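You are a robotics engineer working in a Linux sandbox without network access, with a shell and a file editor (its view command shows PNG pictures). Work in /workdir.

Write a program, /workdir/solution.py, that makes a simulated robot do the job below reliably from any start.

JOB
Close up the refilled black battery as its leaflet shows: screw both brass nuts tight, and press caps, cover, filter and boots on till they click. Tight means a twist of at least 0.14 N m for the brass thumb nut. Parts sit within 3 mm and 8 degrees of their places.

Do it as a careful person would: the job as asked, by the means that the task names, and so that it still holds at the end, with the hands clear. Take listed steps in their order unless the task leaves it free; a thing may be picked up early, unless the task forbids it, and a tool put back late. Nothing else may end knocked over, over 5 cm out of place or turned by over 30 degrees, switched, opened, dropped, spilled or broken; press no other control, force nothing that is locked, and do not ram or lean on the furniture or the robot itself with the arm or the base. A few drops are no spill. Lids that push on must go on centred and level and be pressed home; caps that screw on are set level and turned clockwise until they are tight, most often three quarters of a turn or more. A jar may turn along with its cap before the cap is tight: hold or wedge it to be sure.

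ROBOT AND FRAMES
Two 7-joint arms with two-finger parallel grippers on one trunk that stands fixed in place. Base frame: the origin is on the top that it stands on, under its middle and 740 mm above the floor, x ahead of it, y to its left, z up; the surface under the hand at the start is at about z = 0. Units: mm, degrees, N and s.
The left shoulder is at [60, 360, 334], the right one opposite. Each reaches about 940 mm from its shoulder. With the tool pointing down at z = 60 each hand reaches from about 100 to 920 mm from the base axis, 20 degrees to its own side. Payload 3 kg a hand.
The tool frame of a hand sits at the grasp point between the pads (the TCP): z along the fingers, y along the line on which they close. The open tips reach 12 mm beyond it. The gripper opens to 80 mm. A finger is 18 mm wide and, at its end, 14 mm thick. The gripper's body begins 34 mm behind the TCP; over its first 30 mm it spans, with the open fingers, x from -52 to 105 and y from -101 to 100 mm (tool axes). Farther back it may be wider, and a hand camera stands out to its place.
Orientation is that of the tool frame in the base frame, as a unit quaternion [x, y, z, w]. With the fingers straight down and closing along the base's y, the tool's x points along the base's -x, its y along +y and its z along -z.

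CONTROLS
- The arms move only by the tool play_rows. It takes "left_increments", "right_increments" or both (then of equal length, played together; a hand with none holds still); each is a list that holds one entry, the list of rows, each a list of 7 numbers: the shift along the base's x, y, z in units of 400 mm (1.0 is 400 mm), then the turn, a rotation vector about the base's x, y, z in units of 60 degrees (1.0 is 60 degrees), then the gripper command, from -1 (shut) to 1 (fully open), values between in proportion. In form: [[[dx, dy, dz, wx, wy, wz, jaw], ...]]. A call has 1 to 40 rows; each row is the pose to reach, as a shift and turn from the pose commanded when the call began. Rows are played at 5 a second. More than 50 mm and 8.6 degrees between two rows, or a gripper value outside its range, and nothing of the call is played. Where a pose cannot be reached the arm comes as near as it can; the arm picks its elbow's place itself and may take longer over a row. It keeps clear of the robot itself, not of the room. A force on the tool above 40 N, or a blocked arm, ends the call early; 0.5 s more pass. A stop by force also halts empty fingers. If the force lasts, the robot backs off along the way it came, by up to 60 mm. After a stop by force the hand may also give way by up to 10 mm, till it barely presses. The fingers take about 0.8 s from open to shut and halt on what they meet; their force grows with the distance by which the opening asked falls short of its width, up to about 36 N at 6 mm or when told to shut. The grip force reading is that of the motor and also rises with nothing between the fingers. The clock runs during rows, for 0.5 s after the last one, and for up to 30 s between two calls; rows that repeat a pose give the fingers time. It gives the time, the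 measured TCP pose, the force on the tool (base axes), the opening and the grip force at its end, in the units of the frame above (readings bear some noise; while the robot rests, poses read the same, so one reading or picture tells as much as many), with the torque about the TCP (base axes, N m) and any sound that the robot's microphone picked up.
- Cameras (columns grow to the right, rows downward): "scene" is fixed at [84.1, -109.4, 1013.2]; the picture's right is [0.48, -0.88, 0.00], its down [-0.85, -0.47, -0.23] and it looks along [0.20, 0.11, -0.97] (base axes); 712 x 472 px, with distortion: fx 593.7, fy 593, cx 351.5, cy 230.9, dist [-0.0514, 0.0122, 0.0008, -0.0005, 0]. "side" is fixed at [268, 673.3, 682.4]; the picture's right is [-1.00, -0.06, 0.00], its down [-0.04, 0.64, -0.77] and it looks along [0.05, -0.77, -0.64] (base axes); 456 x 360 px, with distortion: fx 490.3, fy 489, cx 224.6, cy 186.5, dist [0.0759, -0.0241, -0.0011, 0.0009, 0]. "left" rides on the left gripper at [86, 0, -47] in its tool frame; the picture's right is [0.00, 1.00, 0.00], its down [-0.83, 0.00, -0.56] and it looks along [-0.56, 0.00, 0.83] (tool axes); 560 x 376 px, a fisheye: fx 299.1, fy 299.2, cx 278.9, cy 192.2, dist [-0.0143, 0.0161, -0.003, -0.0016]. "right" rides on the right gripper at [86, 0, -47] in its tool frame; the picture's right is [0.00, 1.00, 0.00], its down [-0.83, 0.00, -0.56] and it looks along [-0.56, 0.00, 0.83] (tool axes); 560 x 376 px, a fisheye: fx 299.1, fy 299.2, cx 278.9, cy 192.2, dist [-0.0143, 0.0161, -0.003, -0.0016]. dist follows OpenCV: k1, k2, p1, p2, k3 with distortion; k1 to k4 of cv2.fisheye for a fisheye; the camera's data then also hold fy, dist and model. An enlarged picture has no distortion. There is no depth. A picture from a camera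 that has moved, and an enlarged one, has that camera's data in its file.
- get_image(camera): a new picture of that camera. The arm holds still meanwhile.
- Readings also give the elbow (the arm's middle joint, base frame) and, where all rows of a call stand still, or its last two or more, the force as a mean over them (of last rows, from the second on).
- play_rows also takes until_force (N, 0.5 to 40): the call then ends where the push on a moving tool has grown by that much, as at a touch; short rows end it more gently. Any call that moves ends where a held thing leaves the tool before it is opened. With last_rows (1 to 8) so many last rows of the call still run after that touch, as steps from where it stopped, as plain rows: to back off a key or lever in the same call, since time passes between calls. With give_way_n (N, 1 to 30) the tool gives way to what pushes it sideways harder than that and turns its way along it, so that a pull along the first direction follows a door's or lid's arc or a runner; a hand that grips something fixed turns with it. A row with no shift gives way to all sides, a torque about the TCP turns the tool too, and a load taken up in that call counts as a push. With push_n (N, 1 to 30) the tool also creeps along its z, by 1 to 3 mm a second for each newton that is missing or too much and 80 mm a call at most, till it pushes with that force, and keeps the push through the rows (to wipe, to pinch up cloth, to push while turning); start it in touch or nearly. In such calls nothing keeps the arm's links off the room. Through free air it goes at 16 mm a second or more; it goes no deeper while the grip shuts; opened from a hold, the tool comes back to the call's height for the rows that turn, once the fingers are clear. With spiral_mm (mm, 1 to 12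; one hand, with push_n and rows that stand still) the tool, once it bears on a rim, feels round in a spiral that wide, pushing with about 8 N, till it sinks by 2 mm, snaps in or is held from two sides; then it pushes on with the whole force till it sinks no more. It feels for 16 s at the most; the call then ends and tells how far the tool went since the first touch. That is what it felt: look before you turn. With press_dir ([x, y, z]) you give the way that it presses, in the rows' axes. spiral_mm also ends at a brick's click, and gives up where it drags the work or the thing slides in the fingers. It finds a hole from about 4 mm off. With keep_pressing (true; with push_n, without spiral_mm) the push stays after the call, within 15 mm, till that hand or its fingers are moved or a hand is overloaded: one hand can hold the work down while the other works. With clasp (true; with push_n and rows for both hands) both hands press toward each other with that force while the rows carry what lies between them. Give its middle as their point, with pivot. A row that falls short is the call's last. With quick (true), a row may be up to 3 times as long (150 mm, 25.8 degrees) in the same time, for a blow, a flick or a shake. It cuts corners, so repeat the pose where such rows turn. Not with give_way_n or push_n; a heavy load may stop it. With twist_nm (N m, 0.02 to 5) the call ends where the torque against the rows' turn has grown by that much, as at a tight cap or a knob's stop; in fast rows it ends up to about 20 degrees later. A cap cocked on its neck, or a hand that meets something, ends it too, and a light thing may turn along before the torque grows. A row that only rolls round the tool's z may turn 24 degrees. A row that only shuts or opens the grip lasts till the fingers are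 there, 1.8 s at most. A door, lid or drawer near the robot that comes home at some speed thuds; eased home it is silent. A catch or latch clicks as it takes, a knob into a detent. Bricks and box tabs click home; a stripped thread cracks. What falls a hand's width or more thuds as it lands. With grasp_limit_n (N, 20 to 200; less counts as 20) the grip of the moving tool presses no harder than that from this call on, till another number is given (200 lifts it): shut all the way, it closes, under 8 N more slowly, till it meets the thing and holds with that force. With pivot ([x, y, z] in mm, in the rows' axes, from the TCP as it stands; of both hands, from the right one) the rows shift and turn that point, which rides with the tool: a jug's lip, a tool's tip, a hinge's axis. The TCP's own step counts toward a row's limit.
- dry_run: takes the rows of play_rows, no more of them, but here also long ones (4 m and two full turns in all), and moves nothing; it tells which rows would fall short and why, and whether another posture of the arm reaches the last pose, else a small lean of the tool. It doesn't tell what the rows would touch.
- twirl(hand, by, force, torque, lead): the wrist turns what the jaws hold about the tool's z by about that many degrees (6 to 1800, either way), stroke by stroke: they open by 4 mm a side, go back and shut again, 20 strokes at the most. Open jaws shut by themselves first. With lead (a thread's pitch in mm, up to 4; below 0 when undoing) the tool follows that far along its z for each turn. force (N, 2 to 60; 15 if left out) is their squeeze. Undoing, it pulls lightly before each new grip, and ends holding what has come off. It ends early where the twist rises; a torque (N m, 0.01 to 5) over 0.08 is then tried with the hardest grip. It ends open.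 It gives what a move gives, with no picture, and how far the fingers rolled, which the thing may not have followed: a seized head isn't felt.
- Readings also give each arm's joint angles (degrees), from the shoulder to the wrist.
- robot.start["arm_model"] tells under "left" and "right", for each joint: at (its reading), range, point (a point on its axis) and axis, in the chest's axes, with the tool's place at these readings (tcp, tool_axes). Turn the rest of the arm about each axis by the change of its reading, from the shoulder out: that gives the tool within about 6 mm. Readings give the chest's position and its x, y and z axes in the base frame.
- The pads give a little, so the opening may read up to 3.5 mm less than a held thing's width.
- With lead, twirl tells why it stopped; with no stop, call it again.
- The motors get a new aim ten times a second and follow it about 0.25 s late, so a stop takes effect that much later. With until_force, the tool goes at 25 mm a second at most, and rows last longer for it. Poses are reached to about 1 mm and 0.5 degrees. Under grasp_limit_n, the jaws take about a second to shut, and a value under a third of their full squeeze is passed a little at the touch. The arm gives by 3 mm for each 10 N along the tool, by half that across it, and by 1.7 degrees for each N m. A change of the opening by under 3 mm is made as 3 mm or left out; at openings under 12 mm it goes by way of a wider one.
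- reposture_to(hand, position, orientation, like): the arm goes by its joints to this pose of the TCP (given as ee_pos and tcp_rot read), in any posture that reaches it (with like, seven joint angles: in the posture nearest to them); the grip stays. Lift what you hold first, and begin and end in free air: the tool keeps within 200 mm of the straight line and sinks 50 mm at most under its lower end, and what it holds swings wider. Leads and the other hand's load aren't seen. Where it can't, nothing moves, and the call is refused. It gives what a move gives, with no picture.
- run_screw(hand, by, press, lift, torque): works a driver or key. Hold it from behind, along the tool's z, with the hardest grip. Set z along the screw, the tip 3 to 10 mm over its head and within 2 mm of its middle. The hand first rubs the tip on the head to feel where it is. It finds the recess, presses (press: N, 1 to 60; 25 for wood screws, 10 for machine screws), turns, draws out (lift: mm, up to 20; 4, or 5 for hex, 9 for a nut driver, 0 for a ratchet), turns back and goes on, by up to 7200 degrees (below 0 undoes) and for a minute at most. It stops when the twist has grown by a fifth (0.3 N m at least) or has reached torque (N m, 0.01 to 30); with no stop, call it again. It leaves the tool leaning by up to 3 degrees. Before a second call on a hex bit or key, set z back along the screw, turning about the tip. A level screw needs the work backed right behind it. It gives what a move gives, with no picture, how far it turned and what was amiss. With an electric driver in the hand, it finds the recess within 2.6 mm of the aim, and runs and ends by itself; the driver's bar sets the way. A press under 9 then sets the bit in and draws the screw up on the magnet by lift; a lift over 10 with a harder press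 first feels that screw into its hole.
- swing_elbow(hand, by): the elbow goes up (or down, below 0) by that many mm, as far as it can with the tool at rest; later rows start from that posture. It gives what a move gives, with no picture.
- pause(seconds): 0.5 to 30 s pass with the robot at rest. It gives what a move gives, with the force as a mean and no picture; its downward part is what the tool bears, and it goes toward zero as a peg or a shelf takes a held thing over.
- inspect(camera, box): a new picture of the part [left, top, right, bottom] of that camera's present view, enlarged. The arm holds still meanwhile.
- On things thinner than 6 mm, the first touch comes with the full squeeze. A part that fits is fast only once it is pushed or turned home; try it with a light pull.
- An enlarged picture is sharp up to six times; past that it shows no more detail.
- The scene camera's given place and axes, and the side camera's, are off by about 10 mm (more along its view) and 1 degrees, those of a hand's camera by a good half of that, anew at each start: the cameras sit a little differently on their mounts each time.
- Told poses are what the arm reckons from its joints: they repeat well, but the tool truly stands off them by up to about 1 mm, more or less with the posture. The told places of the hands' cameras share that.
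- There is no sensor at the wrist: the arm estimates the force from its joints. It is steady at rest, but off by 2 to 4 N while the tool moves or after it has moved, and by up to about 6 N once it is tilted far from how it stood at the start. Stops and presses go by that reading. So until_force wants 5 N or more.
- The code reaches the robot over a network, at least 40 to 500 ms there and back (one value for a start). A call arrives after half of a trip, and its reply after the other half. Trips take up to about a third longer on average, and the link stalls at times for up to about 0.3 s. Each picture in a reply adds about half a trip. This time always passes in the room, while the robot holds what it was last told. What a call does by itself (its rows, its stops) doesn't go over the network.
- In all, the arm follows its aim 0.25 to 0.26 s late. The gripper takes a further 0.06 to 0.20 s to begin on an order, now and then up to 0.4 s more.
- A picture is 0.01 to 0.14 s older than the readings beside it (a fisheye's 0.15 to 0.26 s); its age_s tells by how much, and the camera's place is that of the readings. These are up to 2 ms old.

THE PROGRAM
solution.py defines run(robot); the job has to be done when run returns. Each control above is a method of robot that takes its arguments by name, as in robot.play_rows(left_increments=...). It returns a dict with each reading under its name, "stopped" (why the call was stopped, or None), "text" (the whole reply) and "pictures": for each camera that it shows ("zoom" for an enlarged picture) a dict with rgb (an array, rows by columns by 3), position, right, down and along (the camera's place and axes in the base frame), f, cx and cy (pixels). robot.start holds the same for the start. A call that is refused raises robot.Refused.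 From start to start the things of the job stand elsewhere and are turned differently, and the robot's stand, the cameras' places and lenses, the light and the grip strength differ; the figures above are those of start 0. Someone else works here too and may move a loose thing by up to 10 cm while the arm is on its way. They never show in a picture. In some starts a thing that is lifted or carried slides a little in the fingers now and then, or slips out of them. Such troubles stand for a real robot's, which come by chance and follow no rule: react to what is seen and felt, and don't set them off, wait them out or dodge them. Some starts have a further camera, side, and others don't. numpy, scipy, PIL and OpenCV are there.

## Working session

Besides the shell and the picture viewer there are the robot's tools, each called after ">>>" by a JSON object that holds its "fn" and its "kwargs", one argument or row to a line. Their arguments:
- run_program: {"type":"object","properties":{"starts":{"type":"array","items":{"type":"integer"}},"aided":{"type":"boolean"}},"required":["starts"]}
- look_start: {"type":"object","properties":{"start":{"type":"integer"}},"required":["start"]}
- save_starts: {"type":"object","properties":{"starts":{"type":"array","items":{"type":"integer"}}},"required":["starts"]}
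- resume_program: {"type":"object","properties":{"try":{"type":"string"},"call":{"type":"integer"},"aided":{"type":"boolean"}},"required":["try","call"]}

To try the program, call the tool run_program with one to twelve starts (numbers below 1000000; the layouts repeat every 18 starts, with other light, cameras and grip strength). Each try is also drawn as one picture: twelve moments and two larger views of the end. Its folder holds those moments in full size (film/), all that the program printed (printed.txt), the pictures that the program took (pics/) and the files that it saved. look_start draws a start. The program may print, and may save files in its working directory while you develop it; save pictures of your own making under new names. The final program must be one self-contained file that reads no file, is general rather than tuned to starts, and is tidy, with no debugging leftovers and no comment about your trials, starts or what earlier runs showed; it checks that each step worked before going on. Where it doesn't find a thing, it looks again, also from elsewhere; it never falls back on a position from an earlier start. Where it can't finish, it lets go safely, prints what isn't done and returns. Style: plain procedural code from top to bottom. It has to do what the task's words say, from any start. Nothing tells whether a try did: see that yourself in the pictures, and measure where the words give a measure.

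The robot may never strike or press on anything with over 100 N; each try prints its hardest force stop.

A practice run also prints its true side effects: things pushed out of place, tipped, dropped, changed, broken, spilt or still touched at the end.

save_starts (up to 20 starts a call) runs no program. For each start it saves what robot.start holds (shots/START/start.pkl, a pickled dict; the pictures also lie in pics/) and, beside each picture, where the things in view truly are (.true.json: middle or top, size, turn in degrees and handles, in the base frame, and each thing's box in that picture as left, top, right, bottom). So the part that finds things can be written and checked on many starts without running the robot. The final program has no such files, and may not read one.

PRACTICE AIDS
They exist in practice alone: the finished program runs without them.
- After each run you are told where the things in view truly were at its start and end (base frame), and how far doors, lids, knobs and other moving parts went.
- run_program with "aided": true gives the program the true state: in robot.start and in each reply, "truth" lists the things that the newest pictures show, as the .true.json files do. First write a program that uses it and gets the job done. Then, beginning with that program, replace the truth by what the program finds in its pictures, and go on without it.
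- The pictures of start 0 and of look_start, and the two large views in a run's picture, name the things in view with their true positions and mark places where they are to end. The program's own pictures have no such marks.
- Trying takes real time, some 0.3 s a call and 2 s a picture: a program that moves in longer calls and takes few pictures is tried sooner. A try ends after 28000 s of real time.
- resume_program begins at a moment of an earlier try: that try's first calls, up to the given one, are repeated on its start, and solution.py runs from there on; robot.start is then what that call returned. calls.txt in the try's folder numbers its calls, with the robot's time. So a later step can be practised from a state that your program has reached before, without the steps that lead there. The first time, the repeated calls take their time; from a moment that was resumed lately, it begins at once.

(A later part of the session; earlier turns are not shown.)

View /workdir/pics/sc0.png

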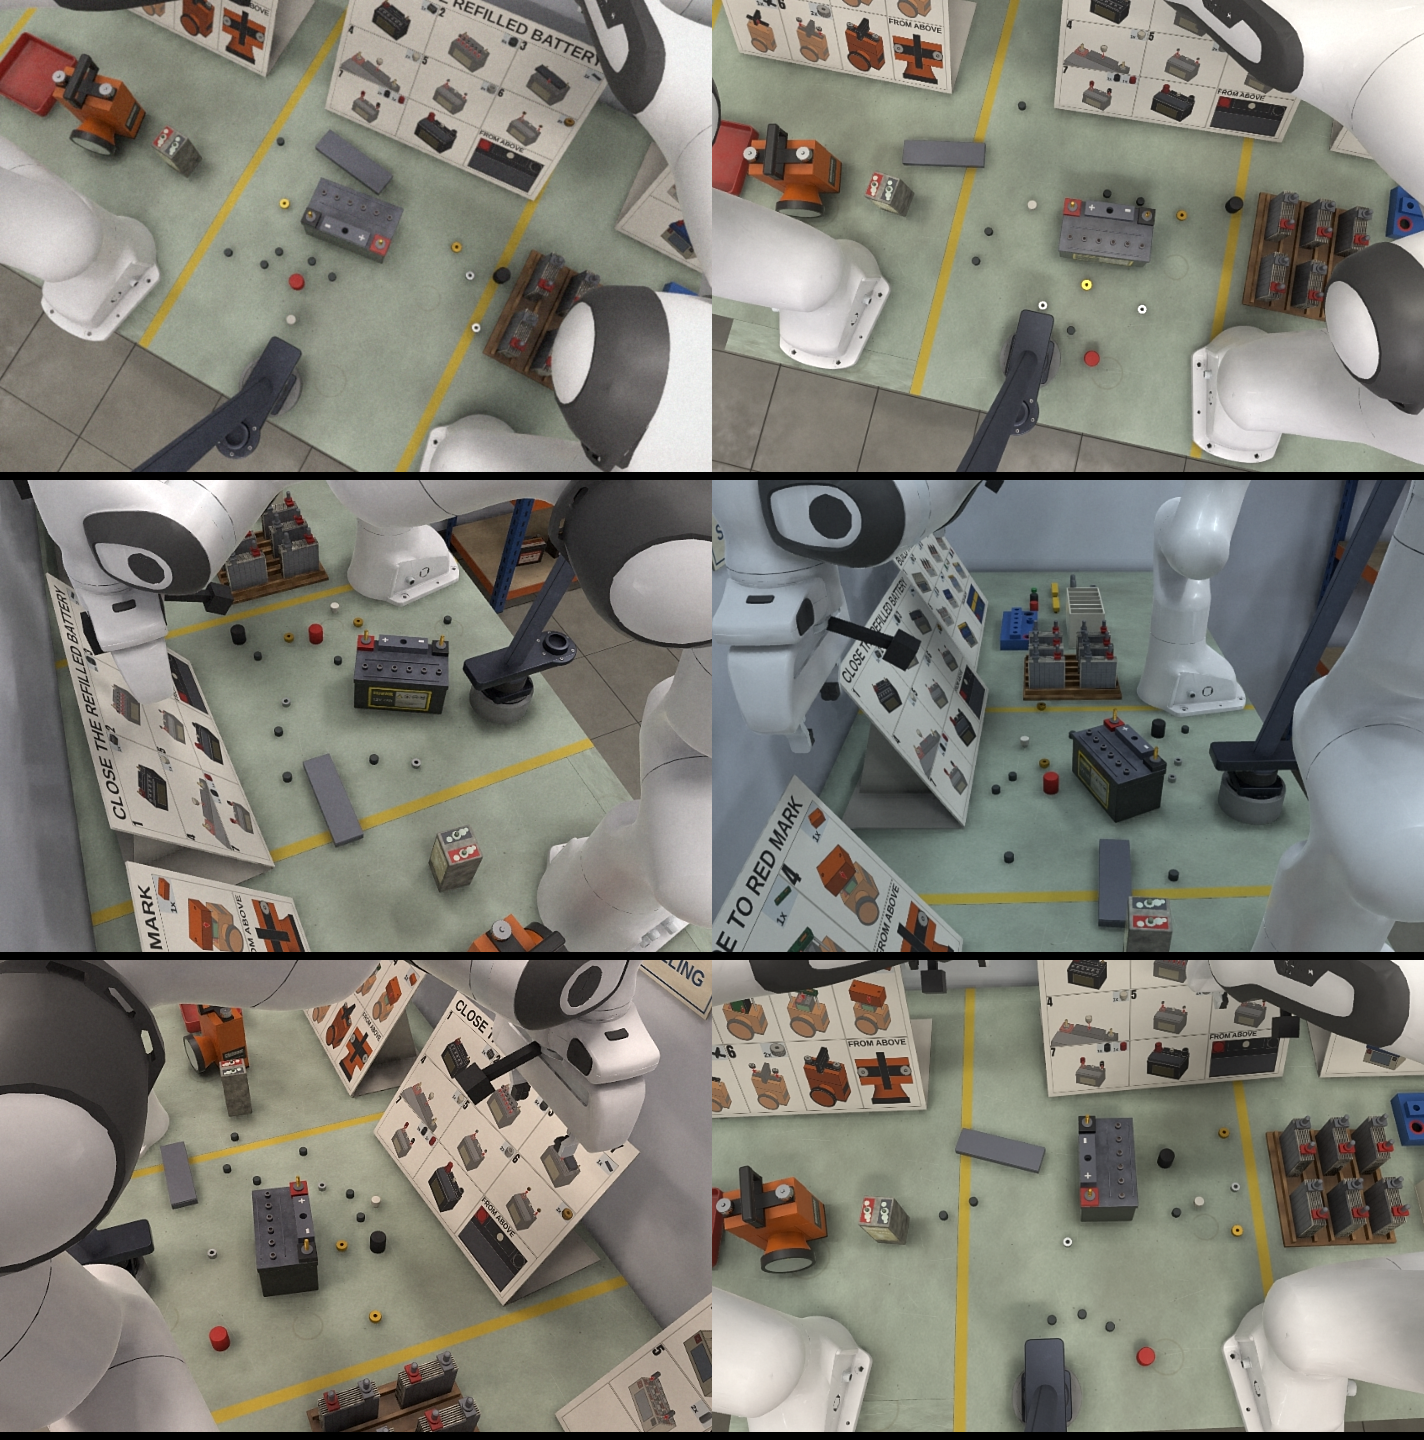

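View /workdir/pics/sc1.png

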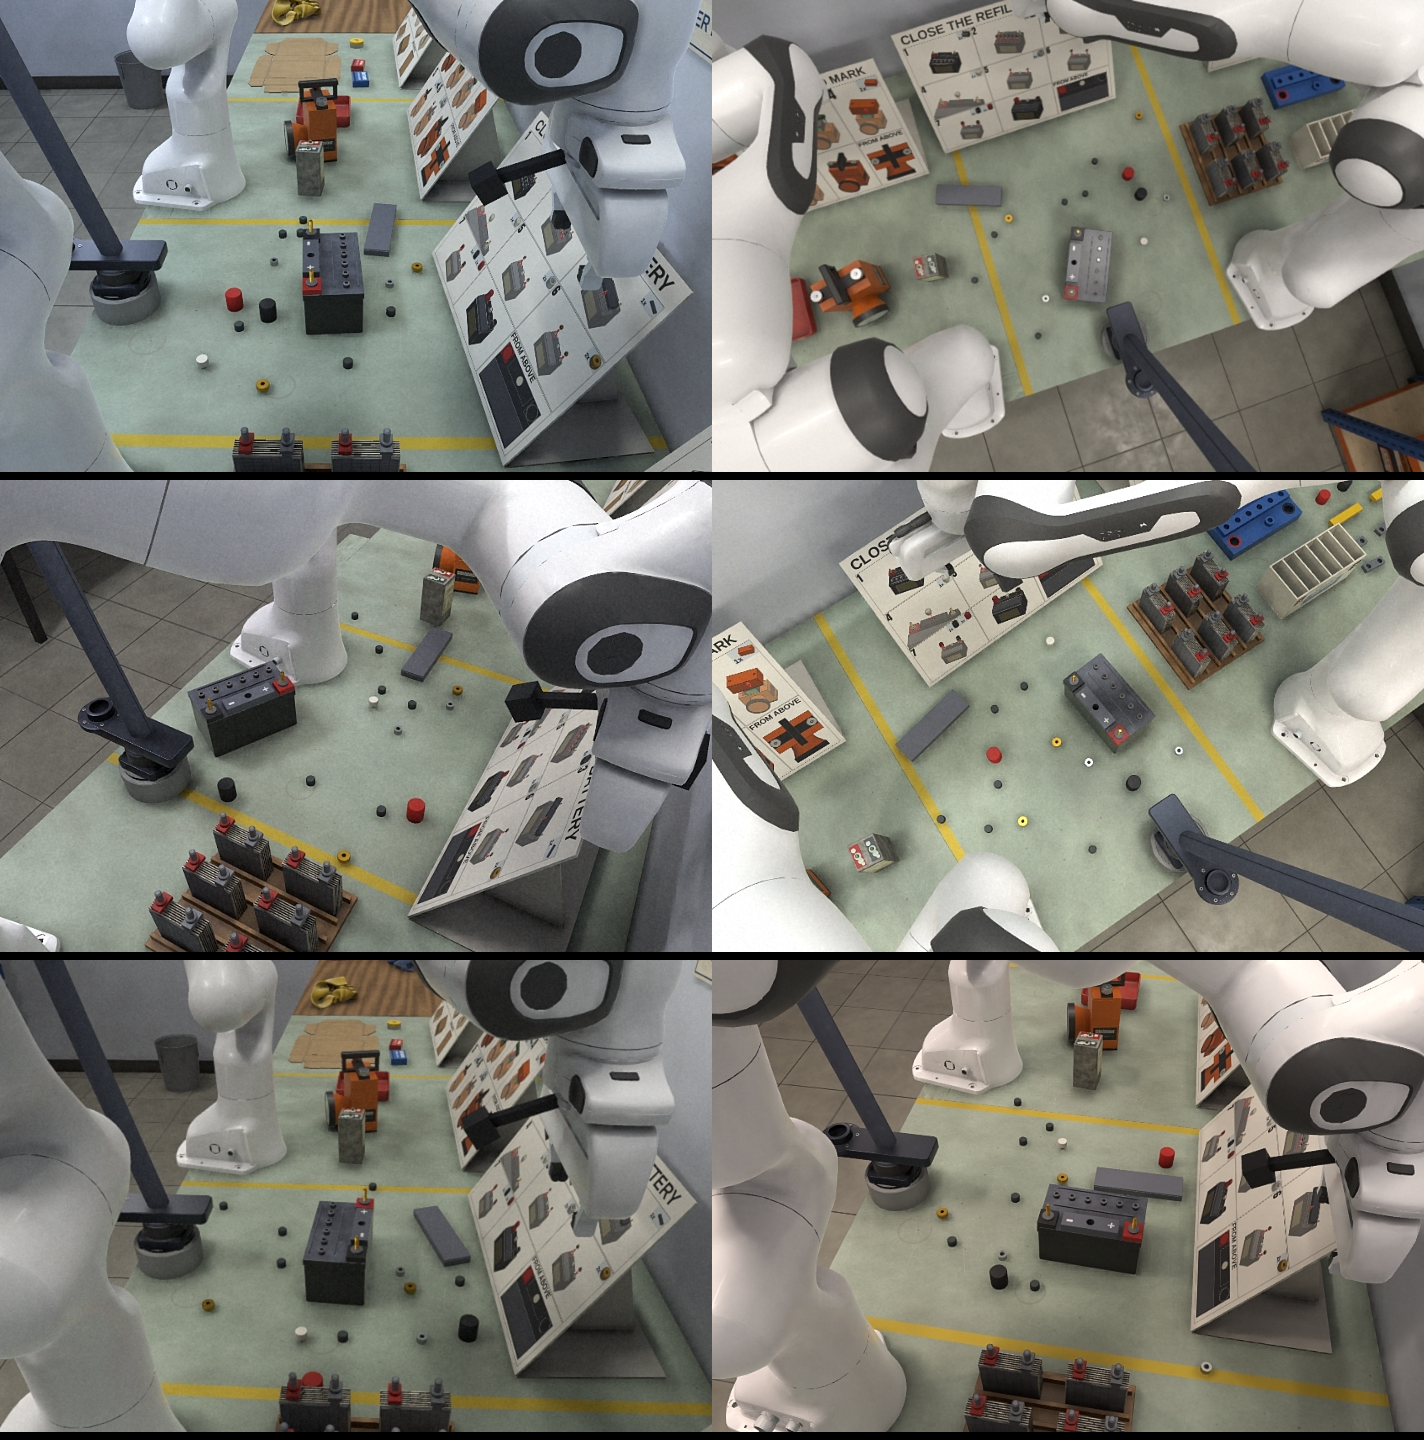

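View /workdir/pics/sc2.png

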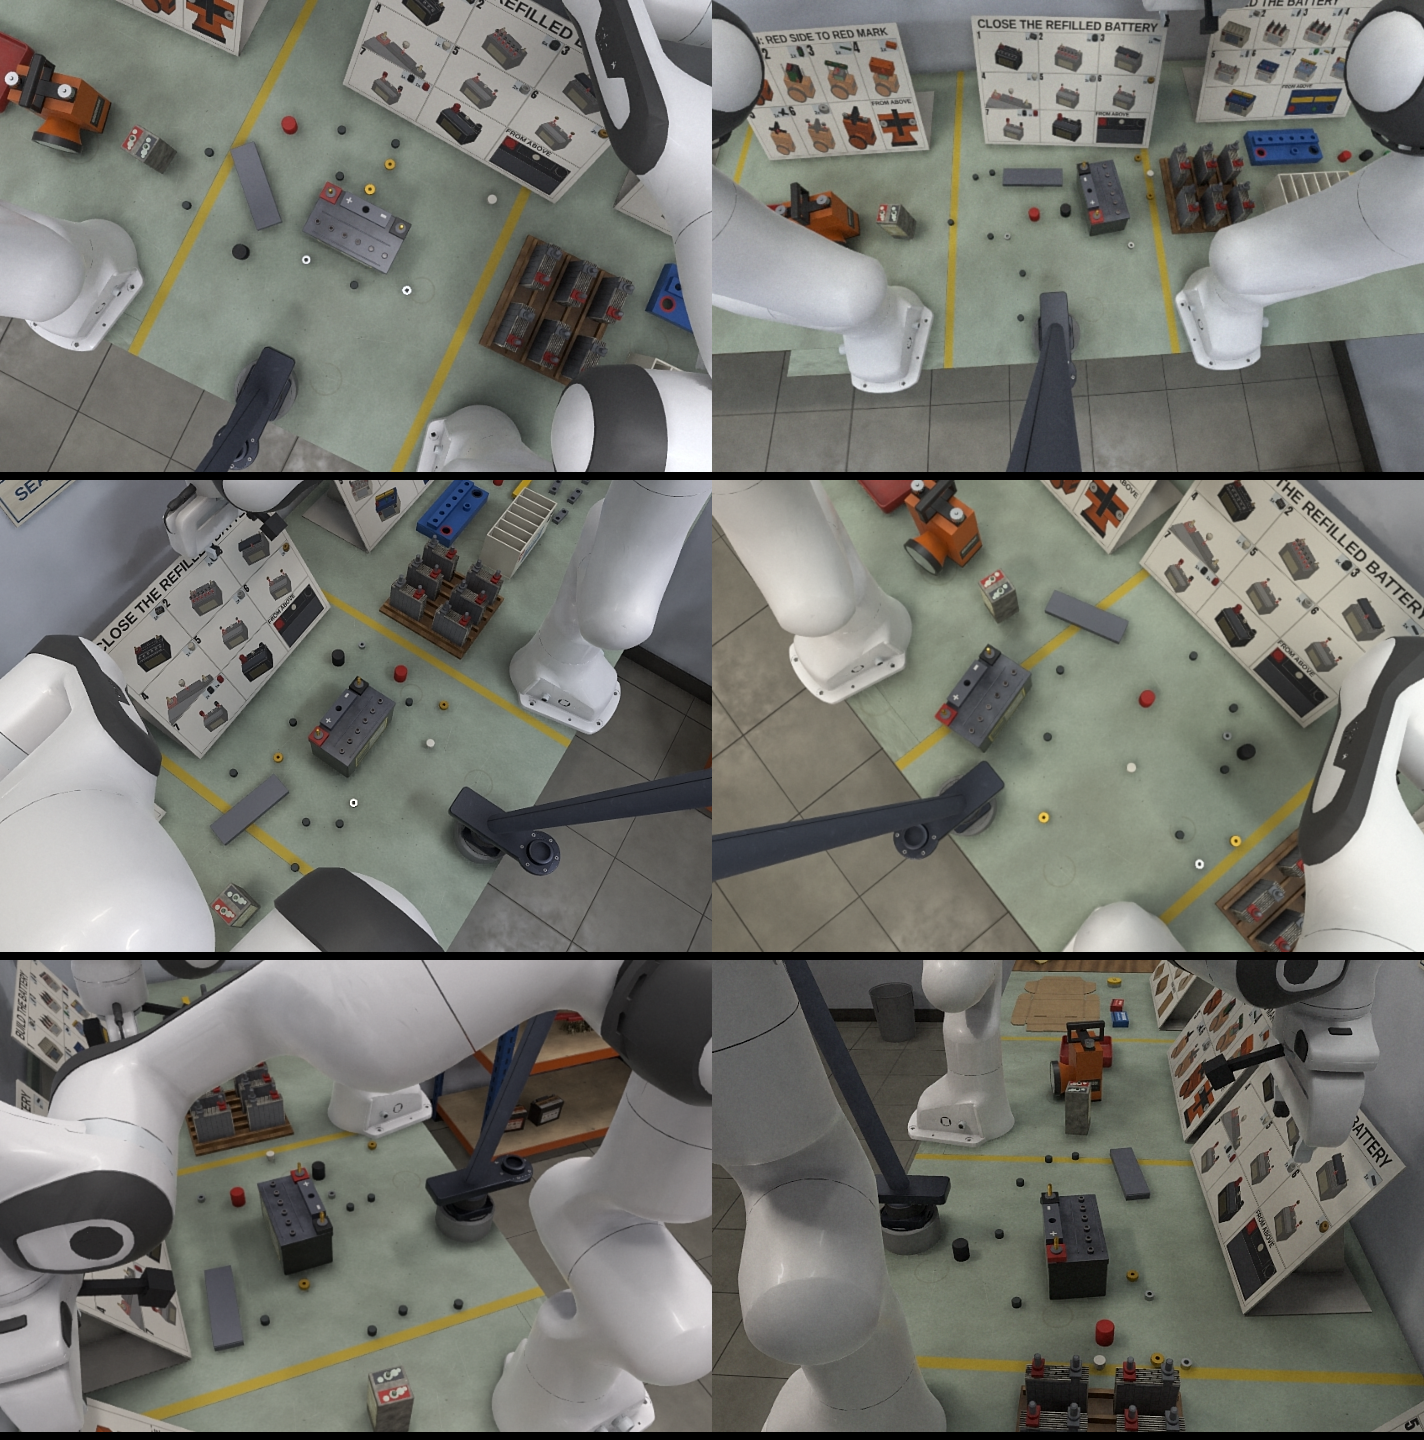

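```bash
cd /workdir; cat > t1.py <<'E'
import json,glob
seen={}
for s in range(18):
    th={}
    for f in glob.glob(f'shots/{s}/pics/*.true.json'):
        for x in json.load(open(f))['things']:
            th[(x['name'],tuple(x['centre']))]=x
    for k,x in th.items():
        seen.setdefault(x['name'],[]).append((s,x['centre'],x['size'],x['yaw']))
for k,v in seen.items(): print(k,len(v),v[:3] if len(v)>17 else v)
E
python3 t1.py
cat > solution.py <<'E'
import numpy as np
from scipy.spatial.transform import Rotation as Rot
def run(robot):
    r=robot.inspect(camera='scene',box=[255,10,455,150])
    print(r['text'])
    print({k:(v if k!='rgb' else v.shape) for k,v in r['pictures']['zoom'].items()})
    for i in range(3):
        for j in range(3):
            x=262+60*j; y=34+37*i
            robot.inspect(camera='scene',box=[x-5,y-5,x+70,y+45])
    r=robot.get_image(camera='left')
    print(r['text'], list(r))
E
```

```text
refilled battery 18 [(0, [305.0, 13.0, 58.0], [150.0, 87.0, 115.0], 96.0), (1, [228.0, -80.0, 58.0], [150.0, 87.0, 115.0], -85.0), (2, [152.0, -78.0, 58.0], [150.0, 87.0, 115.0], 154.0)]
terminal spacer 36 [(0, [248.0, -257.0, 5.0], [14.0, 14.0, 9.0], -154.0), (0, [325.0, -209.0, 5.0], [14.0, 14.0, 9.0], -71.0), (1, [120.0, -168.0, 5.0], [14.0, 14.0, 9.0], -69.0)]
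rubber valve cap 108 [(0, [385.0, 208.0, 6.0], [14.0, 14.0, 11.0], 132.0), (0, [204.0, 106.0, 6.0], [14.0, 14.0, 11.0], -94.0), (0, [209.0, 1.0, 6.0], [14.0, 14.0, 11.0], 18.0)]
long valve cover 18 [(0, [413.0, 69.0, 7.0], [147.0, 44.0, 15.0], -100.0), (1, [319.0, 234.0, 7.0], [147.0, 44.0, 15.0], -80.0), (2, [331.0, 77.0, 7.0], [147.0, 44.0, 15.0], -90.0)]
white vent filter 18 [(0, [110.0, 26.0, 9.0], [16.0, 16.0, 18.0], -26.0), (1, [259.0, 57.0, 9.0], [16.0, 16.0, 18.0], 147.0), (2, [186.0, -298.0, 9.0], [16.0, 16.0, 18.0], -85.0)]
brass thumb nut 36 [(0, [284.0, 141.0, 6.0], [18.0, 18.0, 11.0], 70.0), (0, [359.0, -166.0, 6.0], [18.0, 18.0, 11.0], -42.0), (1, [141.0, -66.0, 6.0], [18.0, 18.0, 11.0], 107.0)]
red terminal boot 18 [(0, [171.0, 50.0, 15.0], [26.0, 26.0, 29.0], 145.0), (1, [21.0, -100.0, 15.0], [26.0, 26.0, 29.0], 156.0), (2, [243.0, -244.0, 15.0], [26.0, 26.0, 29.0], 106.0)]
black terminal boot 18 [(0, [349.0, -257.0, 15.0], [26.0, 26.0, 29.0], -1.0), (1, [334.0, -292.0, 15.0], [26.0, 26.0, 29.0], 146.0), (2, [375.0, -293.0, 15.0], [26.0, 26.0, 29.0], 41.0)]
leaflet 14 [(0, [589.0, -37.0, 133.0], [420.0, 193.0, 265.0], -87.0), (1, [555.0, -145.0, 133.0], [420.0, 193.0, 265.0], -87.0), (2, [553.0, -54.0, 133.0], [420.0, 193.0, 265.0], -86.0), (3, [544.0, -167.0, 133.0], [420.0, 193.0, 265.0], -91.0), (4, [611.0, -10.0, 133.0], [420.0, 193.0, 265.0], -83.0), (5, [612.0, -217.0, 133.0], [420.0, 193.0, 265.0], -86.0), (6, [609.0, -69.0, 133.0], [420.0, 193.0, 265.0], -84.0), (7, [621.0, 46.0, 133.0], [420.0, 193.0, 265.0], -89.0), (8, [539.0, 177.0, 133.0], [420.0, 193.0, 265.0], -91.0), (11, [587.0, 15.0, 133.0], [420.0, 193.0, 265.0], -91.0), (12, [600.0, -103.0, 133.0], [420.0, 193.0, 265.0], -94.0), (14, [602.0, -21.0, 133.0], [420.0, 193.0, 265.0], -89.0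), (16, [604.0, -95.0, 133.0], [420.0, 193.0, 265.0], -89.0), (17, [604.0, 64.0, 133.0], [420.0, 193.0, 265.0], -86.0)]
steel knurled nut 1 [(9, [287.0, 568.0, 138.0], [22.0, 22.0, 14.0], -78.0)]
plate pack 3 [(10, [371.0, -316.0, 60.0], [23.0, 74.0, 104.0], -90.0), (13, [371.0, -316.0, 60.0], [23.0, 74.0, 104.0], -90.0), (15, [371.0, -416.0, 60.0], [23.0, 74.0, 104.0], -90.0)]
```

>>> {"fn": "run_program", "kwargs": {
  "starts": [13],
  "aided": true
}}

```text
start 13: the program ran to its end; ended at 1 s after 11 calls; force stops 0; side effects: none; picture: runs/002_start13/film.png
truly, at the start (base frame, mm): refilled battery middle [301.0, -123.0, 58.0], turned 8.0 degrees; terminal spacer middle [233.0, 101.0, 5.0], turned 28.0 degrees; terminal spacer middle [193.0, -184.0, 5.0], turned -56.0 degrees; rubber valve cap middle [237.0, 141.0, 6.0], turned -43.0 degrees; rubber valve cap middle [407.0, 138.0, 6.0], turned 178.0 degrees; rubber valve cap middle [143.0, 68.0, 6.0], turned 12.0 degrees; rubber valve cap middle [397.0, 179.0, 6.0], turned 169.0 degrees; rubber valve cap middle [278.0, 236.0, 6.0], turned -15.0 degrees; rubber valve cap middle [43.0, 75.0, 6.0], turned -73.0 degrees; long valve cover middle [385.0, 36.0, 7.0], turned -94.0 degrees; white vent filter middle [374.0, -254.0, 9.0], turned -80.0 degrees; brass thumb nut middle [424.0, -231.0, 6.0], turned 165.0 degrees; brass thumb nut middle [316.0, -246.0, 6.0], turned 141.0 degrees; red terminal boot middle [282.0, 36.0, 15.0], turned 128.0 degrees; black terminal boot middle [287.0, -39.0, 15.0], turned 81.0 degrees; plate pack middle [371.0, -316.0, 60.0], turned -90.0 degrees
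truly, at the end (base frame, mm): refilled battery middle [301.0, -123.0, 58.0], turned 8.0 degrees; terminal spacer middle [233.0, 101.0, 5.0], turned 28.0 degrees; terminal spacer middle [193.0, -184.0, 5.0], turned -56.0 degrees; rubber valve cap middle [237.0, 141.0, 6.0], turned -43.0 degrees; rubber valve cap middle [407.0, 138.0, 6.0], turned 178.0 degrees; rubber valve cap middle [143.0, 68.0, 6.0], turned 12.0 degrees; rubber valve cap middle [397.0, 179.0, 6.0], turned 169.0 degrees; rubber valve cap middle [278.0, 236.0, 6.0], turned -15.0 degrees; rubber valve cap middle [43.0, 75.0, 6.0], turned -73.0 degrees; long valve cover middle [385.0, 36.0, 7.0], turned -94.0 degrees; white vent filter middle [374.0, -254.0, 9.0], turned -80.0 degrees; brass thumb nut middle [424.0, -231.0, 6.0], turned 165.0 degrees; brass thumb nut middle [316.0, -246.0, 6.0], turned 141.0 degrees; red terminal boot middle [282.0, 36.0, 15.0], turned 128.0 degrees; black terminal boot middle [287.0, -39.0, 15.0], turned 81.0 degrees; plate pack middle [371.0, -316.0, 60.0], turned -90.0 degrees
3.28 times; it has an f, cx and cy of its own
{'position': array([-99.5,  -4.5, 872.6]), 'right': array([-0.0738, -0.9973,  0.    ]), 'down': array([-0.9325,  0.069 , -0.3545]), 'along': array([ 0.3535, -0.0261, -0.9351]), 'f': 1287.1, 'cx': 343.9, 'cy': 741.0, 'age_s': 0.076, 'rgb': (475, 712, 3)}
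taken ['stopped', 'text', 'taken', 'truth', 'pictures']
```

```bash
cd /workdir; ls runs/002_start13 runs/002_start13/pics; cat runs/002_start13/calls.txt; cat > mont.py <<'E'
import sys
from PIL import Image
def mont(out,files,cols,scale=1):
    ims=[Image.open(f).convert('RGB') if isinstance(f,str) else Image.fromarray(f) for f in files]
    ims=[i.resize((int(i.width*scale),int(i.height*scale)),Image.LANCZOS) for i in ims]
    w=max(i.width for i in ims);h=max(i.height for i in ims)
    W=Image.new('RGB',(w*cols,h*((len(ims)+cols-1)//cols)))
    for k,i in enumerate(ims): W.paste(i,(w*(k%cols),h*(k//cols)))
    W.save(out)
if __name__=='__main__':
    mont(sys.argv[1],sys.argv[4:],int(sys.argv[2]),float(sys.argv[3]))
E
python3 mont.py pics/m.png 3 0.8 $(ls runs/002_start13/pics/*zoom*.png | tail -9)
```

```text
runs/002_start13:
calls.txt
film
film.png
pics
printed.txt
solution.py

runs/002_start13/pics:
000_left.json
000_left.png
000_right.json
000_right.png
000_scene.json
000_scene.png
000_side.json
000_side.png
001_zoom.json
001_zoom.png
002_zoom.json
002_zoom.png
003_zoom.json
003_zoom.png
004_zoom.json
004_zoom.png
005_zoom.json
005_zoom.png
006_zoom.json
006_zoom.png
007_zoom.json
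007_zoom.png
008_zoom.json
008_zoom.png
009_zoom.json
009_zoom.png
010_zoom.json
010_zoom.png
011_left.json
011_left.png
1 0.1 s inspect
2 0.2 s inspect
3 0.3 s inspect
4 0.5 s inspect
5 0.6 s inspect
6 0.7 s inspect
7 0.8 s inspect
8 1.0 s inspect
9 1.1 s inspect
10 1.2 s inspect
11 1.3 s get_image
```

View /workdir/pics/m.png

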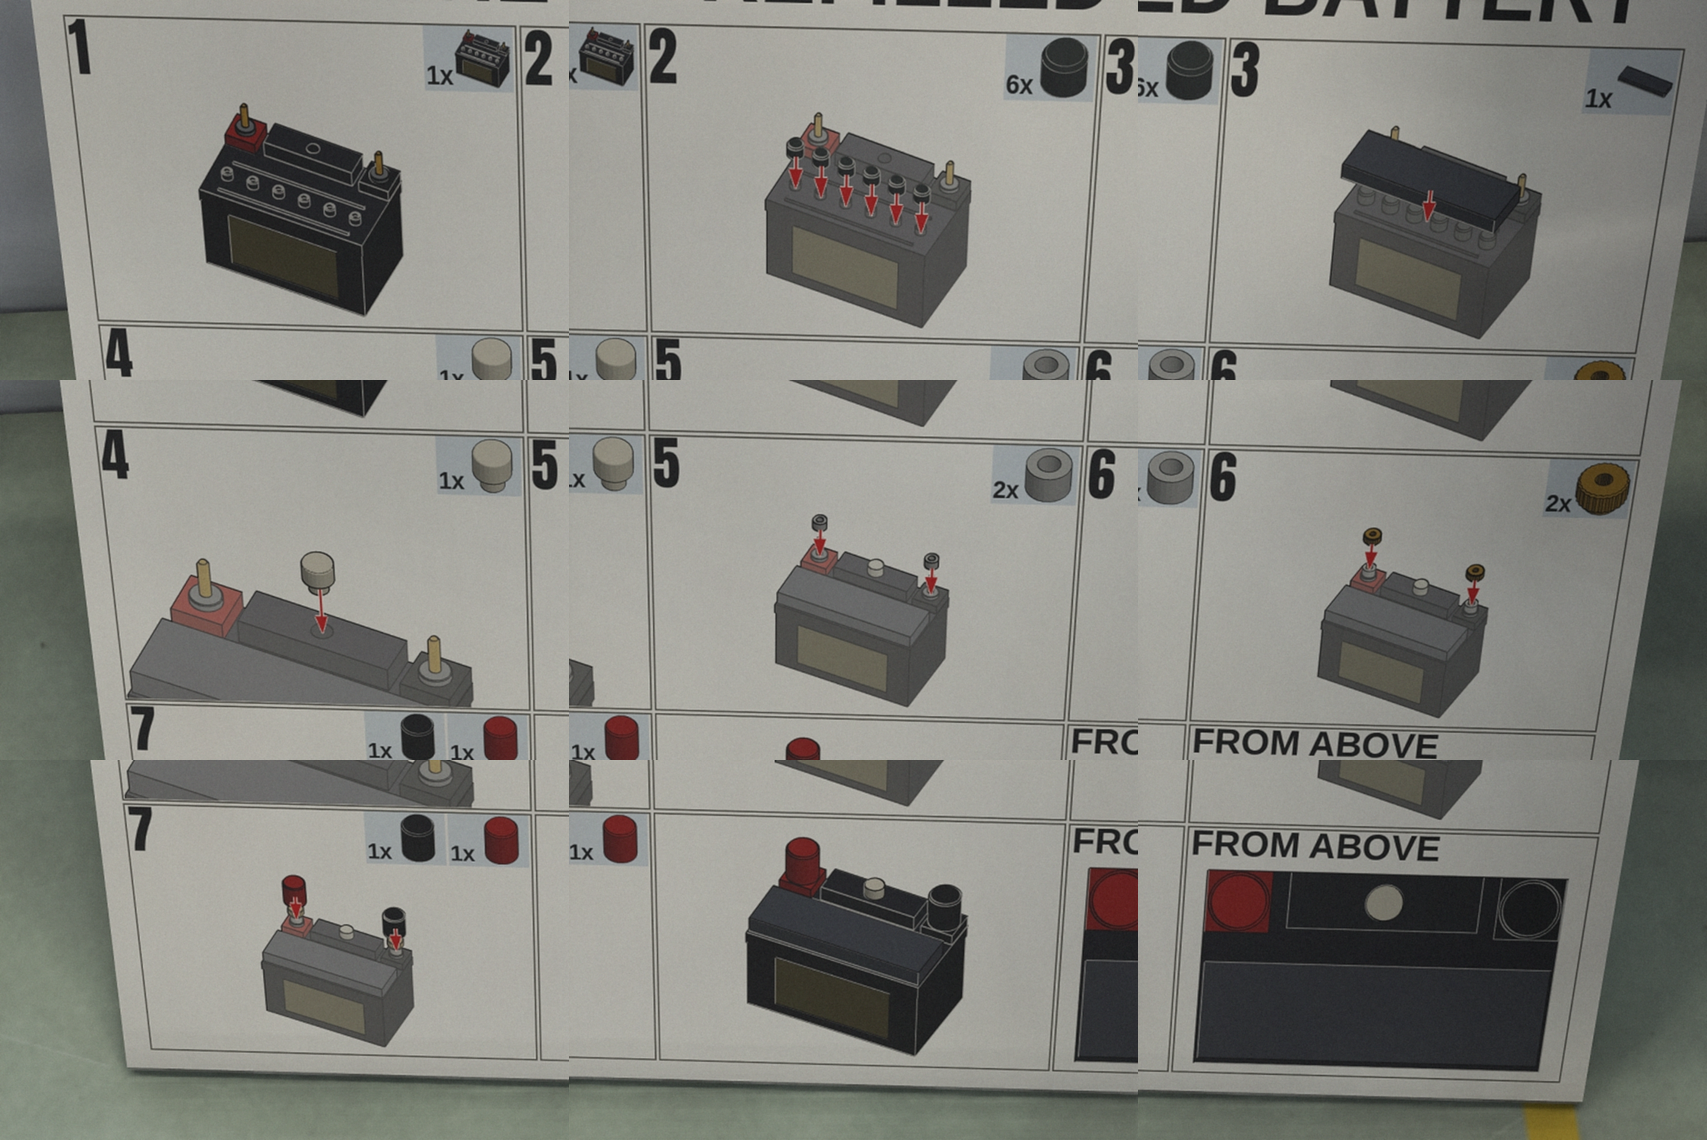

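```bash
cd /workdir; mkdir -p dev; cat > dev/lib0.py <<'E'
import numpy as np, pickle, cv2, time
from scipy.spatial.transform import Rotation as Rot
S={}
LOG=[]
def note(r):
    for k,v in r.items():
        if k!='pictures': S[k]=v
    return r
def init(robot):
    S['robot']=robot; note(robot.start)
    for h in ('left','right'): S[h+'_jaw']=robot.start.get(h+'_grip_width',80)
def pose(h): return np.array(S[h+'_ee_pos'],float), Rot.from_quat(S[h+'_tcp_rot'])
def down(yaw=0,tilt=0):
    return Rot.from_euler('z',yaw,degrees=True)*Rot.from_quat([0,1,0,0])*Rot.from_euler('y',tilt,degrees=True)
def rows_to(h,p=None,R=None,jaw=None,step=40,turn=8,hold=0):
    p0,R0=pose(h)
    d=np.zeros(3) if p is None else np.array(p,float)-p0
    w=np.zeros(3) if R is None else (R*R0.inv()).as_rotvec(degrees=True)
    if jaw is not None: S[h+'_jaw']=jaw
    n=int(max(1,np.ceil(np.linalg.norm(d)/step),np.ceil(np.linalg.norm(w)/turn)))
    j=float(np.clip(S[h+'_jaw']/40-1,-1,1))
    return [[*(d*min(1,i/n)/400),*(w*min(1,i/n)/60),j] for i in range(1,n+1+hold)]
def play(h,rows,**k):
    return note(S['robot'].play_rows(**{h+'_increments':[[[float(x) for x in r] for r in rows]]},**k))
def go(h,p=None,R=None,jaw=None,step=40,turn=8,hold=0,**k):
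    r=play(h,rows_to(h,p,R,jaw,step,turn,hold),**k)
    if r['stopped']: print('STOP',r['stopped'])
    return r
def snap(cam,box=None,tag=''):
    r=S['robot'].get_image(camera=cam) if box is None else S['robot'].inspect(camera=cam,box=[int(b) for b in box])
    pic=r['pictures'][cam if box is None else 'zoom']
    if 'truth' in r: S['truth']=r['truth']
    LOG.append(dict(pic=pic,cam=cam,box=box,tag=tag,state={k:v for k,v in S.items() if k!='robot'}))
    return pic
def save(): pickle.dump(LOG,open('log.pkl','wb'))
def show(h,tag=''):
    print(tag,'t',S['t'],S[h+'_ee_pos'],'F',S[h+'_ft_force'],'T',S[h+'_ft_torque'],'w',S[h+'_grip_width'],S[h+'_grip_force'],S[h+'_joint angles'])
def extra(r):
    return ' | '.join(l for l in r['text'].split('\n') if not l.startswith(('left_','right_','chest','t:')))
def project(pic,P):
    P=np.atleast_2d(np.asarray(P,float))-pic['position']
    x,y,z=P@pic['right'],P@pic['down'],P@pic['along']
    k=pic.get('dist')
    if pic.get('model')=='fisheye':
        r=np.hypot(x,y)+1e-9; t=np.arctan2(r,z); td=t*(1+k[0]*t**2+k[1]*t**4+k[2]*t**6+k[3]*t**8)
        a,b=x/r*td,y/r*td
    else:
        a,b=x/z,y/z
        if k is not None:
            r2=a*a+b*b; g=1+k[0]*r2+k[1]*r2**2
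            a,b=a*g+2*k[2]*a*b+k[3]*(r2+2*a*a), b*g+k[2]*(r2+2*b*b)+2*k[3]*a*b
    return np.stack([pic['cx']+pic['f']*a,pic['cy']+pic.get('fy',pic['f'])*b],-1)
E
cat > dev/e1.py <<'E'
def run(robot):
    init(robot)
    import os; print(os.getcwd())
    print(robot.start['truth'][0])
    h='left'
    r=go(h,[330,13,380],down(0,34)); print(r['text']); print(list(r), list(r['pictures']))
    snap(h)
    go(h,[350,13,200],down(0,34),hold=2); show(h)
    snap(h); snap(h,[140,94,420,282])
    go(h,[330,13,150],down(0,0),hold=2); show(h)
    snap(h); snap(h,[110,0,450,228])
    for cam in ('side','scene'):
        u,v=project(robot.start['pictures'][cam],[310,13,220])[0]
        snap(cam,[u-130,v-100,u+130,v+100])
    go(h,[305,13,150],down(-90,0),jaw=30,hold=2); show(h)
    snap(h); snap(h,[187,250,373,376])
    u,v=project(robot.start['pictures']['side'],[310,13,220])[0]
    snap('side',[u-130,v-100,u+130,v+100])
    go(h,[205,106,50],down(-90,0),jaw=0,hold=2,p2=None) if False else None
    go(h,[190,110,150],down(-90,0),jaw=0,hold=2)
    go(h,[190,110,70],down(-90,0),jaw=0,hold=2); show(h)
    snap(h); snap(h,[140,100,420,288]); snap(h,[233,310,327,373])
    u,v=project(robot.start['pictures']['side'],[305,13,60])[0]
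    snap('side',[u-60,v-50,u+60,v+50])
    save()
E
cat dev/lib0.py dev/e1.py > solution.py
```

```text
(no output)
```

>>> {"fn": "run_program", "kwargs": {
  "starts": [0],
  "aided": true
}}

```text
start 0: the program ran to its end; ended at 18 s after 20 calls; force stops 0; side effects: none; picture: runs/003_start0/film.png
truly, at the start (base frame, mm): refilled battery middle [305.0, 13.0, 58.0], turned 96.0 degrees; terminal spacer middle [248.0, -257.0, 5.0], turned -154.0 degrees; terminal spacer middle [325.0, -209.0, 5.0], turned -71.0 degrees; rubber valve cap middle [385.0, 208.0, 6.0], turned 132.0 degrees; rubber valve cap middle [204.0, 106.0, 6.0], turned -94.0 degrees; rubber valve cap middle [209.0, 1.0, 6.0], turned 18.0 degrees; rubber valve cap middle [216.0, 46.0, 6.0], turned 117.0 degrees; rubber valve cap middle [171.0, 117.0, 6.0], turned -31.0 degrees; rubber valve cap middle [159.0, 184.0, 6.0], turned -177.0 degrees; long valve cover middle [413.0, 69.0, 7.0], turned -100.0 degrees; white vent filter middle [110.0, 26.0, 9.0], turned -26.0 degrees; brass thumb nut middle [284.0, 141.0, 6.0], turned 70.0 degrees; brass thumb nut middle [359.0, -166.0, 6.0], turned -42.0 degrees; red terminal boot middle [171.0, 50.0, 15.0], turned 145.0 degrees; black terminal boot middle [349.0, -257.0, 15.0], turned -1.0 degrees; leaflet middle [589.0, -37.0, 133.0], turned -87.0 degrees
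truly, at the end (base frame, mm): refilled battery middle [305.0, 13.0, 58.0], turned 96.0 degrees; terminal spacer middle [248.0, -257.0, 5.0], turned -154.0 degrees; terminal spacer middle [325.0, -209.0, 5.0], turned -71.0 degrees; rubber valve cap middle [385.0, 208.0, 6.0], turned 132.0 degrees; rubber valve cap middle [204.0, 106.0, 6.0], turned -94.0 degrees; rubber valve cap middle [209.0, 1.0, 6.0], turned 18.0 degrees; rubber valve cap middle [216.0, 46.0, 6.0], turned 117.0 degrees; rubber valve cap middle [171.0, 117.0, 6.0], turned -31.0 degrees; rubber valve cap middle [159.0, 184.0, 6.0], turned -177.0 degrees; long valve cover middle [413.0, 69.0, 7.0], turned -100.0 degrees; white vent filter middle [110.0, 26.0, 9.0], turned -26.0 degrees; brass thumb nut middle [284.0, 141.0, 6.0], turned 70.0 degrees; brass thumb nut middle [359.0, -166.0, 6.0], turned -42.0 degrees; red terminal boot middle [171.0, 50.0, 15.0], turned 145.0 degrees; black terminal boot middle [349.0, -257.0, 15.0], turned -1.0 degrees; corroded battery middle [268.0, 345.0, 53.0], turned -96.0 degrees
/workdir/runs/003_start0
{'name': 'refilled battery', 'centre': [305.0, 13.0, 58.0], 'size': [150.0, 87.0, 115.0], 'yaw': 96.0, 'tilt': 0, 'foot_top_z': [0.0, 115.0]}
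t: 2.0
left_ee_pos: [329.3, 13.0, 380.0]
left_tcp_rot: [0.001, 0.957, 0.002, -0.29]
left_ft_force: [0.4, 1.4, 0.3]
left_ft_torque: [0.07, -0.1, 0.13]
left_grip_width: 80.0
left_grip_force: 0.0
left_joint angles: [20.9, -5.8, 20.2, 117.1, 23.0, 95.1, 36.9]
left_elbow: [91.9, 317.1, 656.0]
right_ee_pos: [641.5, -204.0, 351.9]
right_tcp_rot: [0.0, 1.0, 0.0, 0.0]
right_ft_force: [0.4, 1.0, 0.1]
right_ft_torque: [-0.06, -0.01, 0.0]
right_grip_width: 80.0
right_grip_force: 0.0
right_joint angles: [10.4, 8.6, 4.9, 104.7, -0.8, 66.8, 15.5]
right_elbow: [184.9, -330.1, 634.0]
left joints allow a turn about the tool's z of: [240.0, -80.0]
chest position: [0.0, -0.0, 334.2]
chest axes: [[1.0, -0.0001, 0.0], [0.0001, 1.0, 0.0], [0.0, 0.0, 1.0]]
['stopped', 'text', 't', 'left_ee_pos', 'left_tcp_rot', 'left_ft_force', 'left_ft_torque', 'left_grip_width', 'left_grip_force', 'left_joint angles', 'left_elbow', 'right_ee_pos', 'right_tcp_rot', 'right_ft_force', 'right_ft_torque', 'right_grip_width', 'right_grip_force', 'right_joint angles', 'right_elbow', "left joints allow a turn about the tool's z of", 'chest position', 'chest axes', 'truth', 'pictures'] []
 t 4.4 [350.5, 13.0, 199.8] F [-0.3, 1.9, 1.1] T [-0.14, 0.01, 0.11] w 80.0 0.1 [21.4, 9.7, 20.5, 127.0, 20.3, 71.2, 31.2]
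 t 7.1 [330.1, 12.5, 150.2] F [-0.7, 1.3, 1.4] T [0.04, -0.13, 0.11] w 80.0 0.1 [28.2, 1.2, 23.8, 148.9, -0.7, 29.9, 52.6]
 t 11.7 [305.2, 13.6, 150.0] F [1.3, 1.0, 1.2] T [-0.21, 0.04, 0.01] w 30.2 0.1 [29.4, -1.3, 25.5, 152.1, 0.2, 28.6, -35.3]
 t 17.0 [190.5, 109.8, 69.8] F [-1.1, 0.2, 1.2] T [0.07, -0.13, 0.03] w 0.0 27.1 [-17.5, -4.8, 91.9, 173.6, 38.1, 8.0, -53.4]
```

```bash
cd /workdir; ls runs/003_start0 runs/003_start0/pics/*.png; python3 mont.py pics/m.png 3 0.9 $(ls runs/003_start0/pics/*.png | grep -v 000_ | head -9);  python3 mont.py pics/m2.png 3 0.9 $(ls runs/003_start0/pics/*.png | grep -v 000_ | tail -n +10)
```

```text
runs/003_start0/pics/000_left.png
runs/003_start0/pics/000_right.png
runs/003_start0/pics/000_scene.png
runs/003_start0/pics/000_side.png
runs/003_start0/pics/002_left.png
runs/003_start0/pics/004_left.png
runs/003_start0/pics/005_zoom.png
runs/003_start0/pics/008_left.png
runs/003_start0/pics/009_zoom.png
runs/003_start0/pics/010_zoom.png
runs/003_start0/pics/011_zoom.png
runs/003_start0/pics/013_left.png
runs/003_start0/pics/014_zoom.png
runs/003_start0/pics/016_zoom.png
runs/003_start0/pics/019_left.png
runs/003_start0/pics/021_zoom.png
runs/003_start0/pics/022_zoom.png
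runs/003_start0/pics/023_zoom.png

runs/003_start0:
calls.txt
film
film.png
log.pkl
pics
printed.txt
solution.py
```

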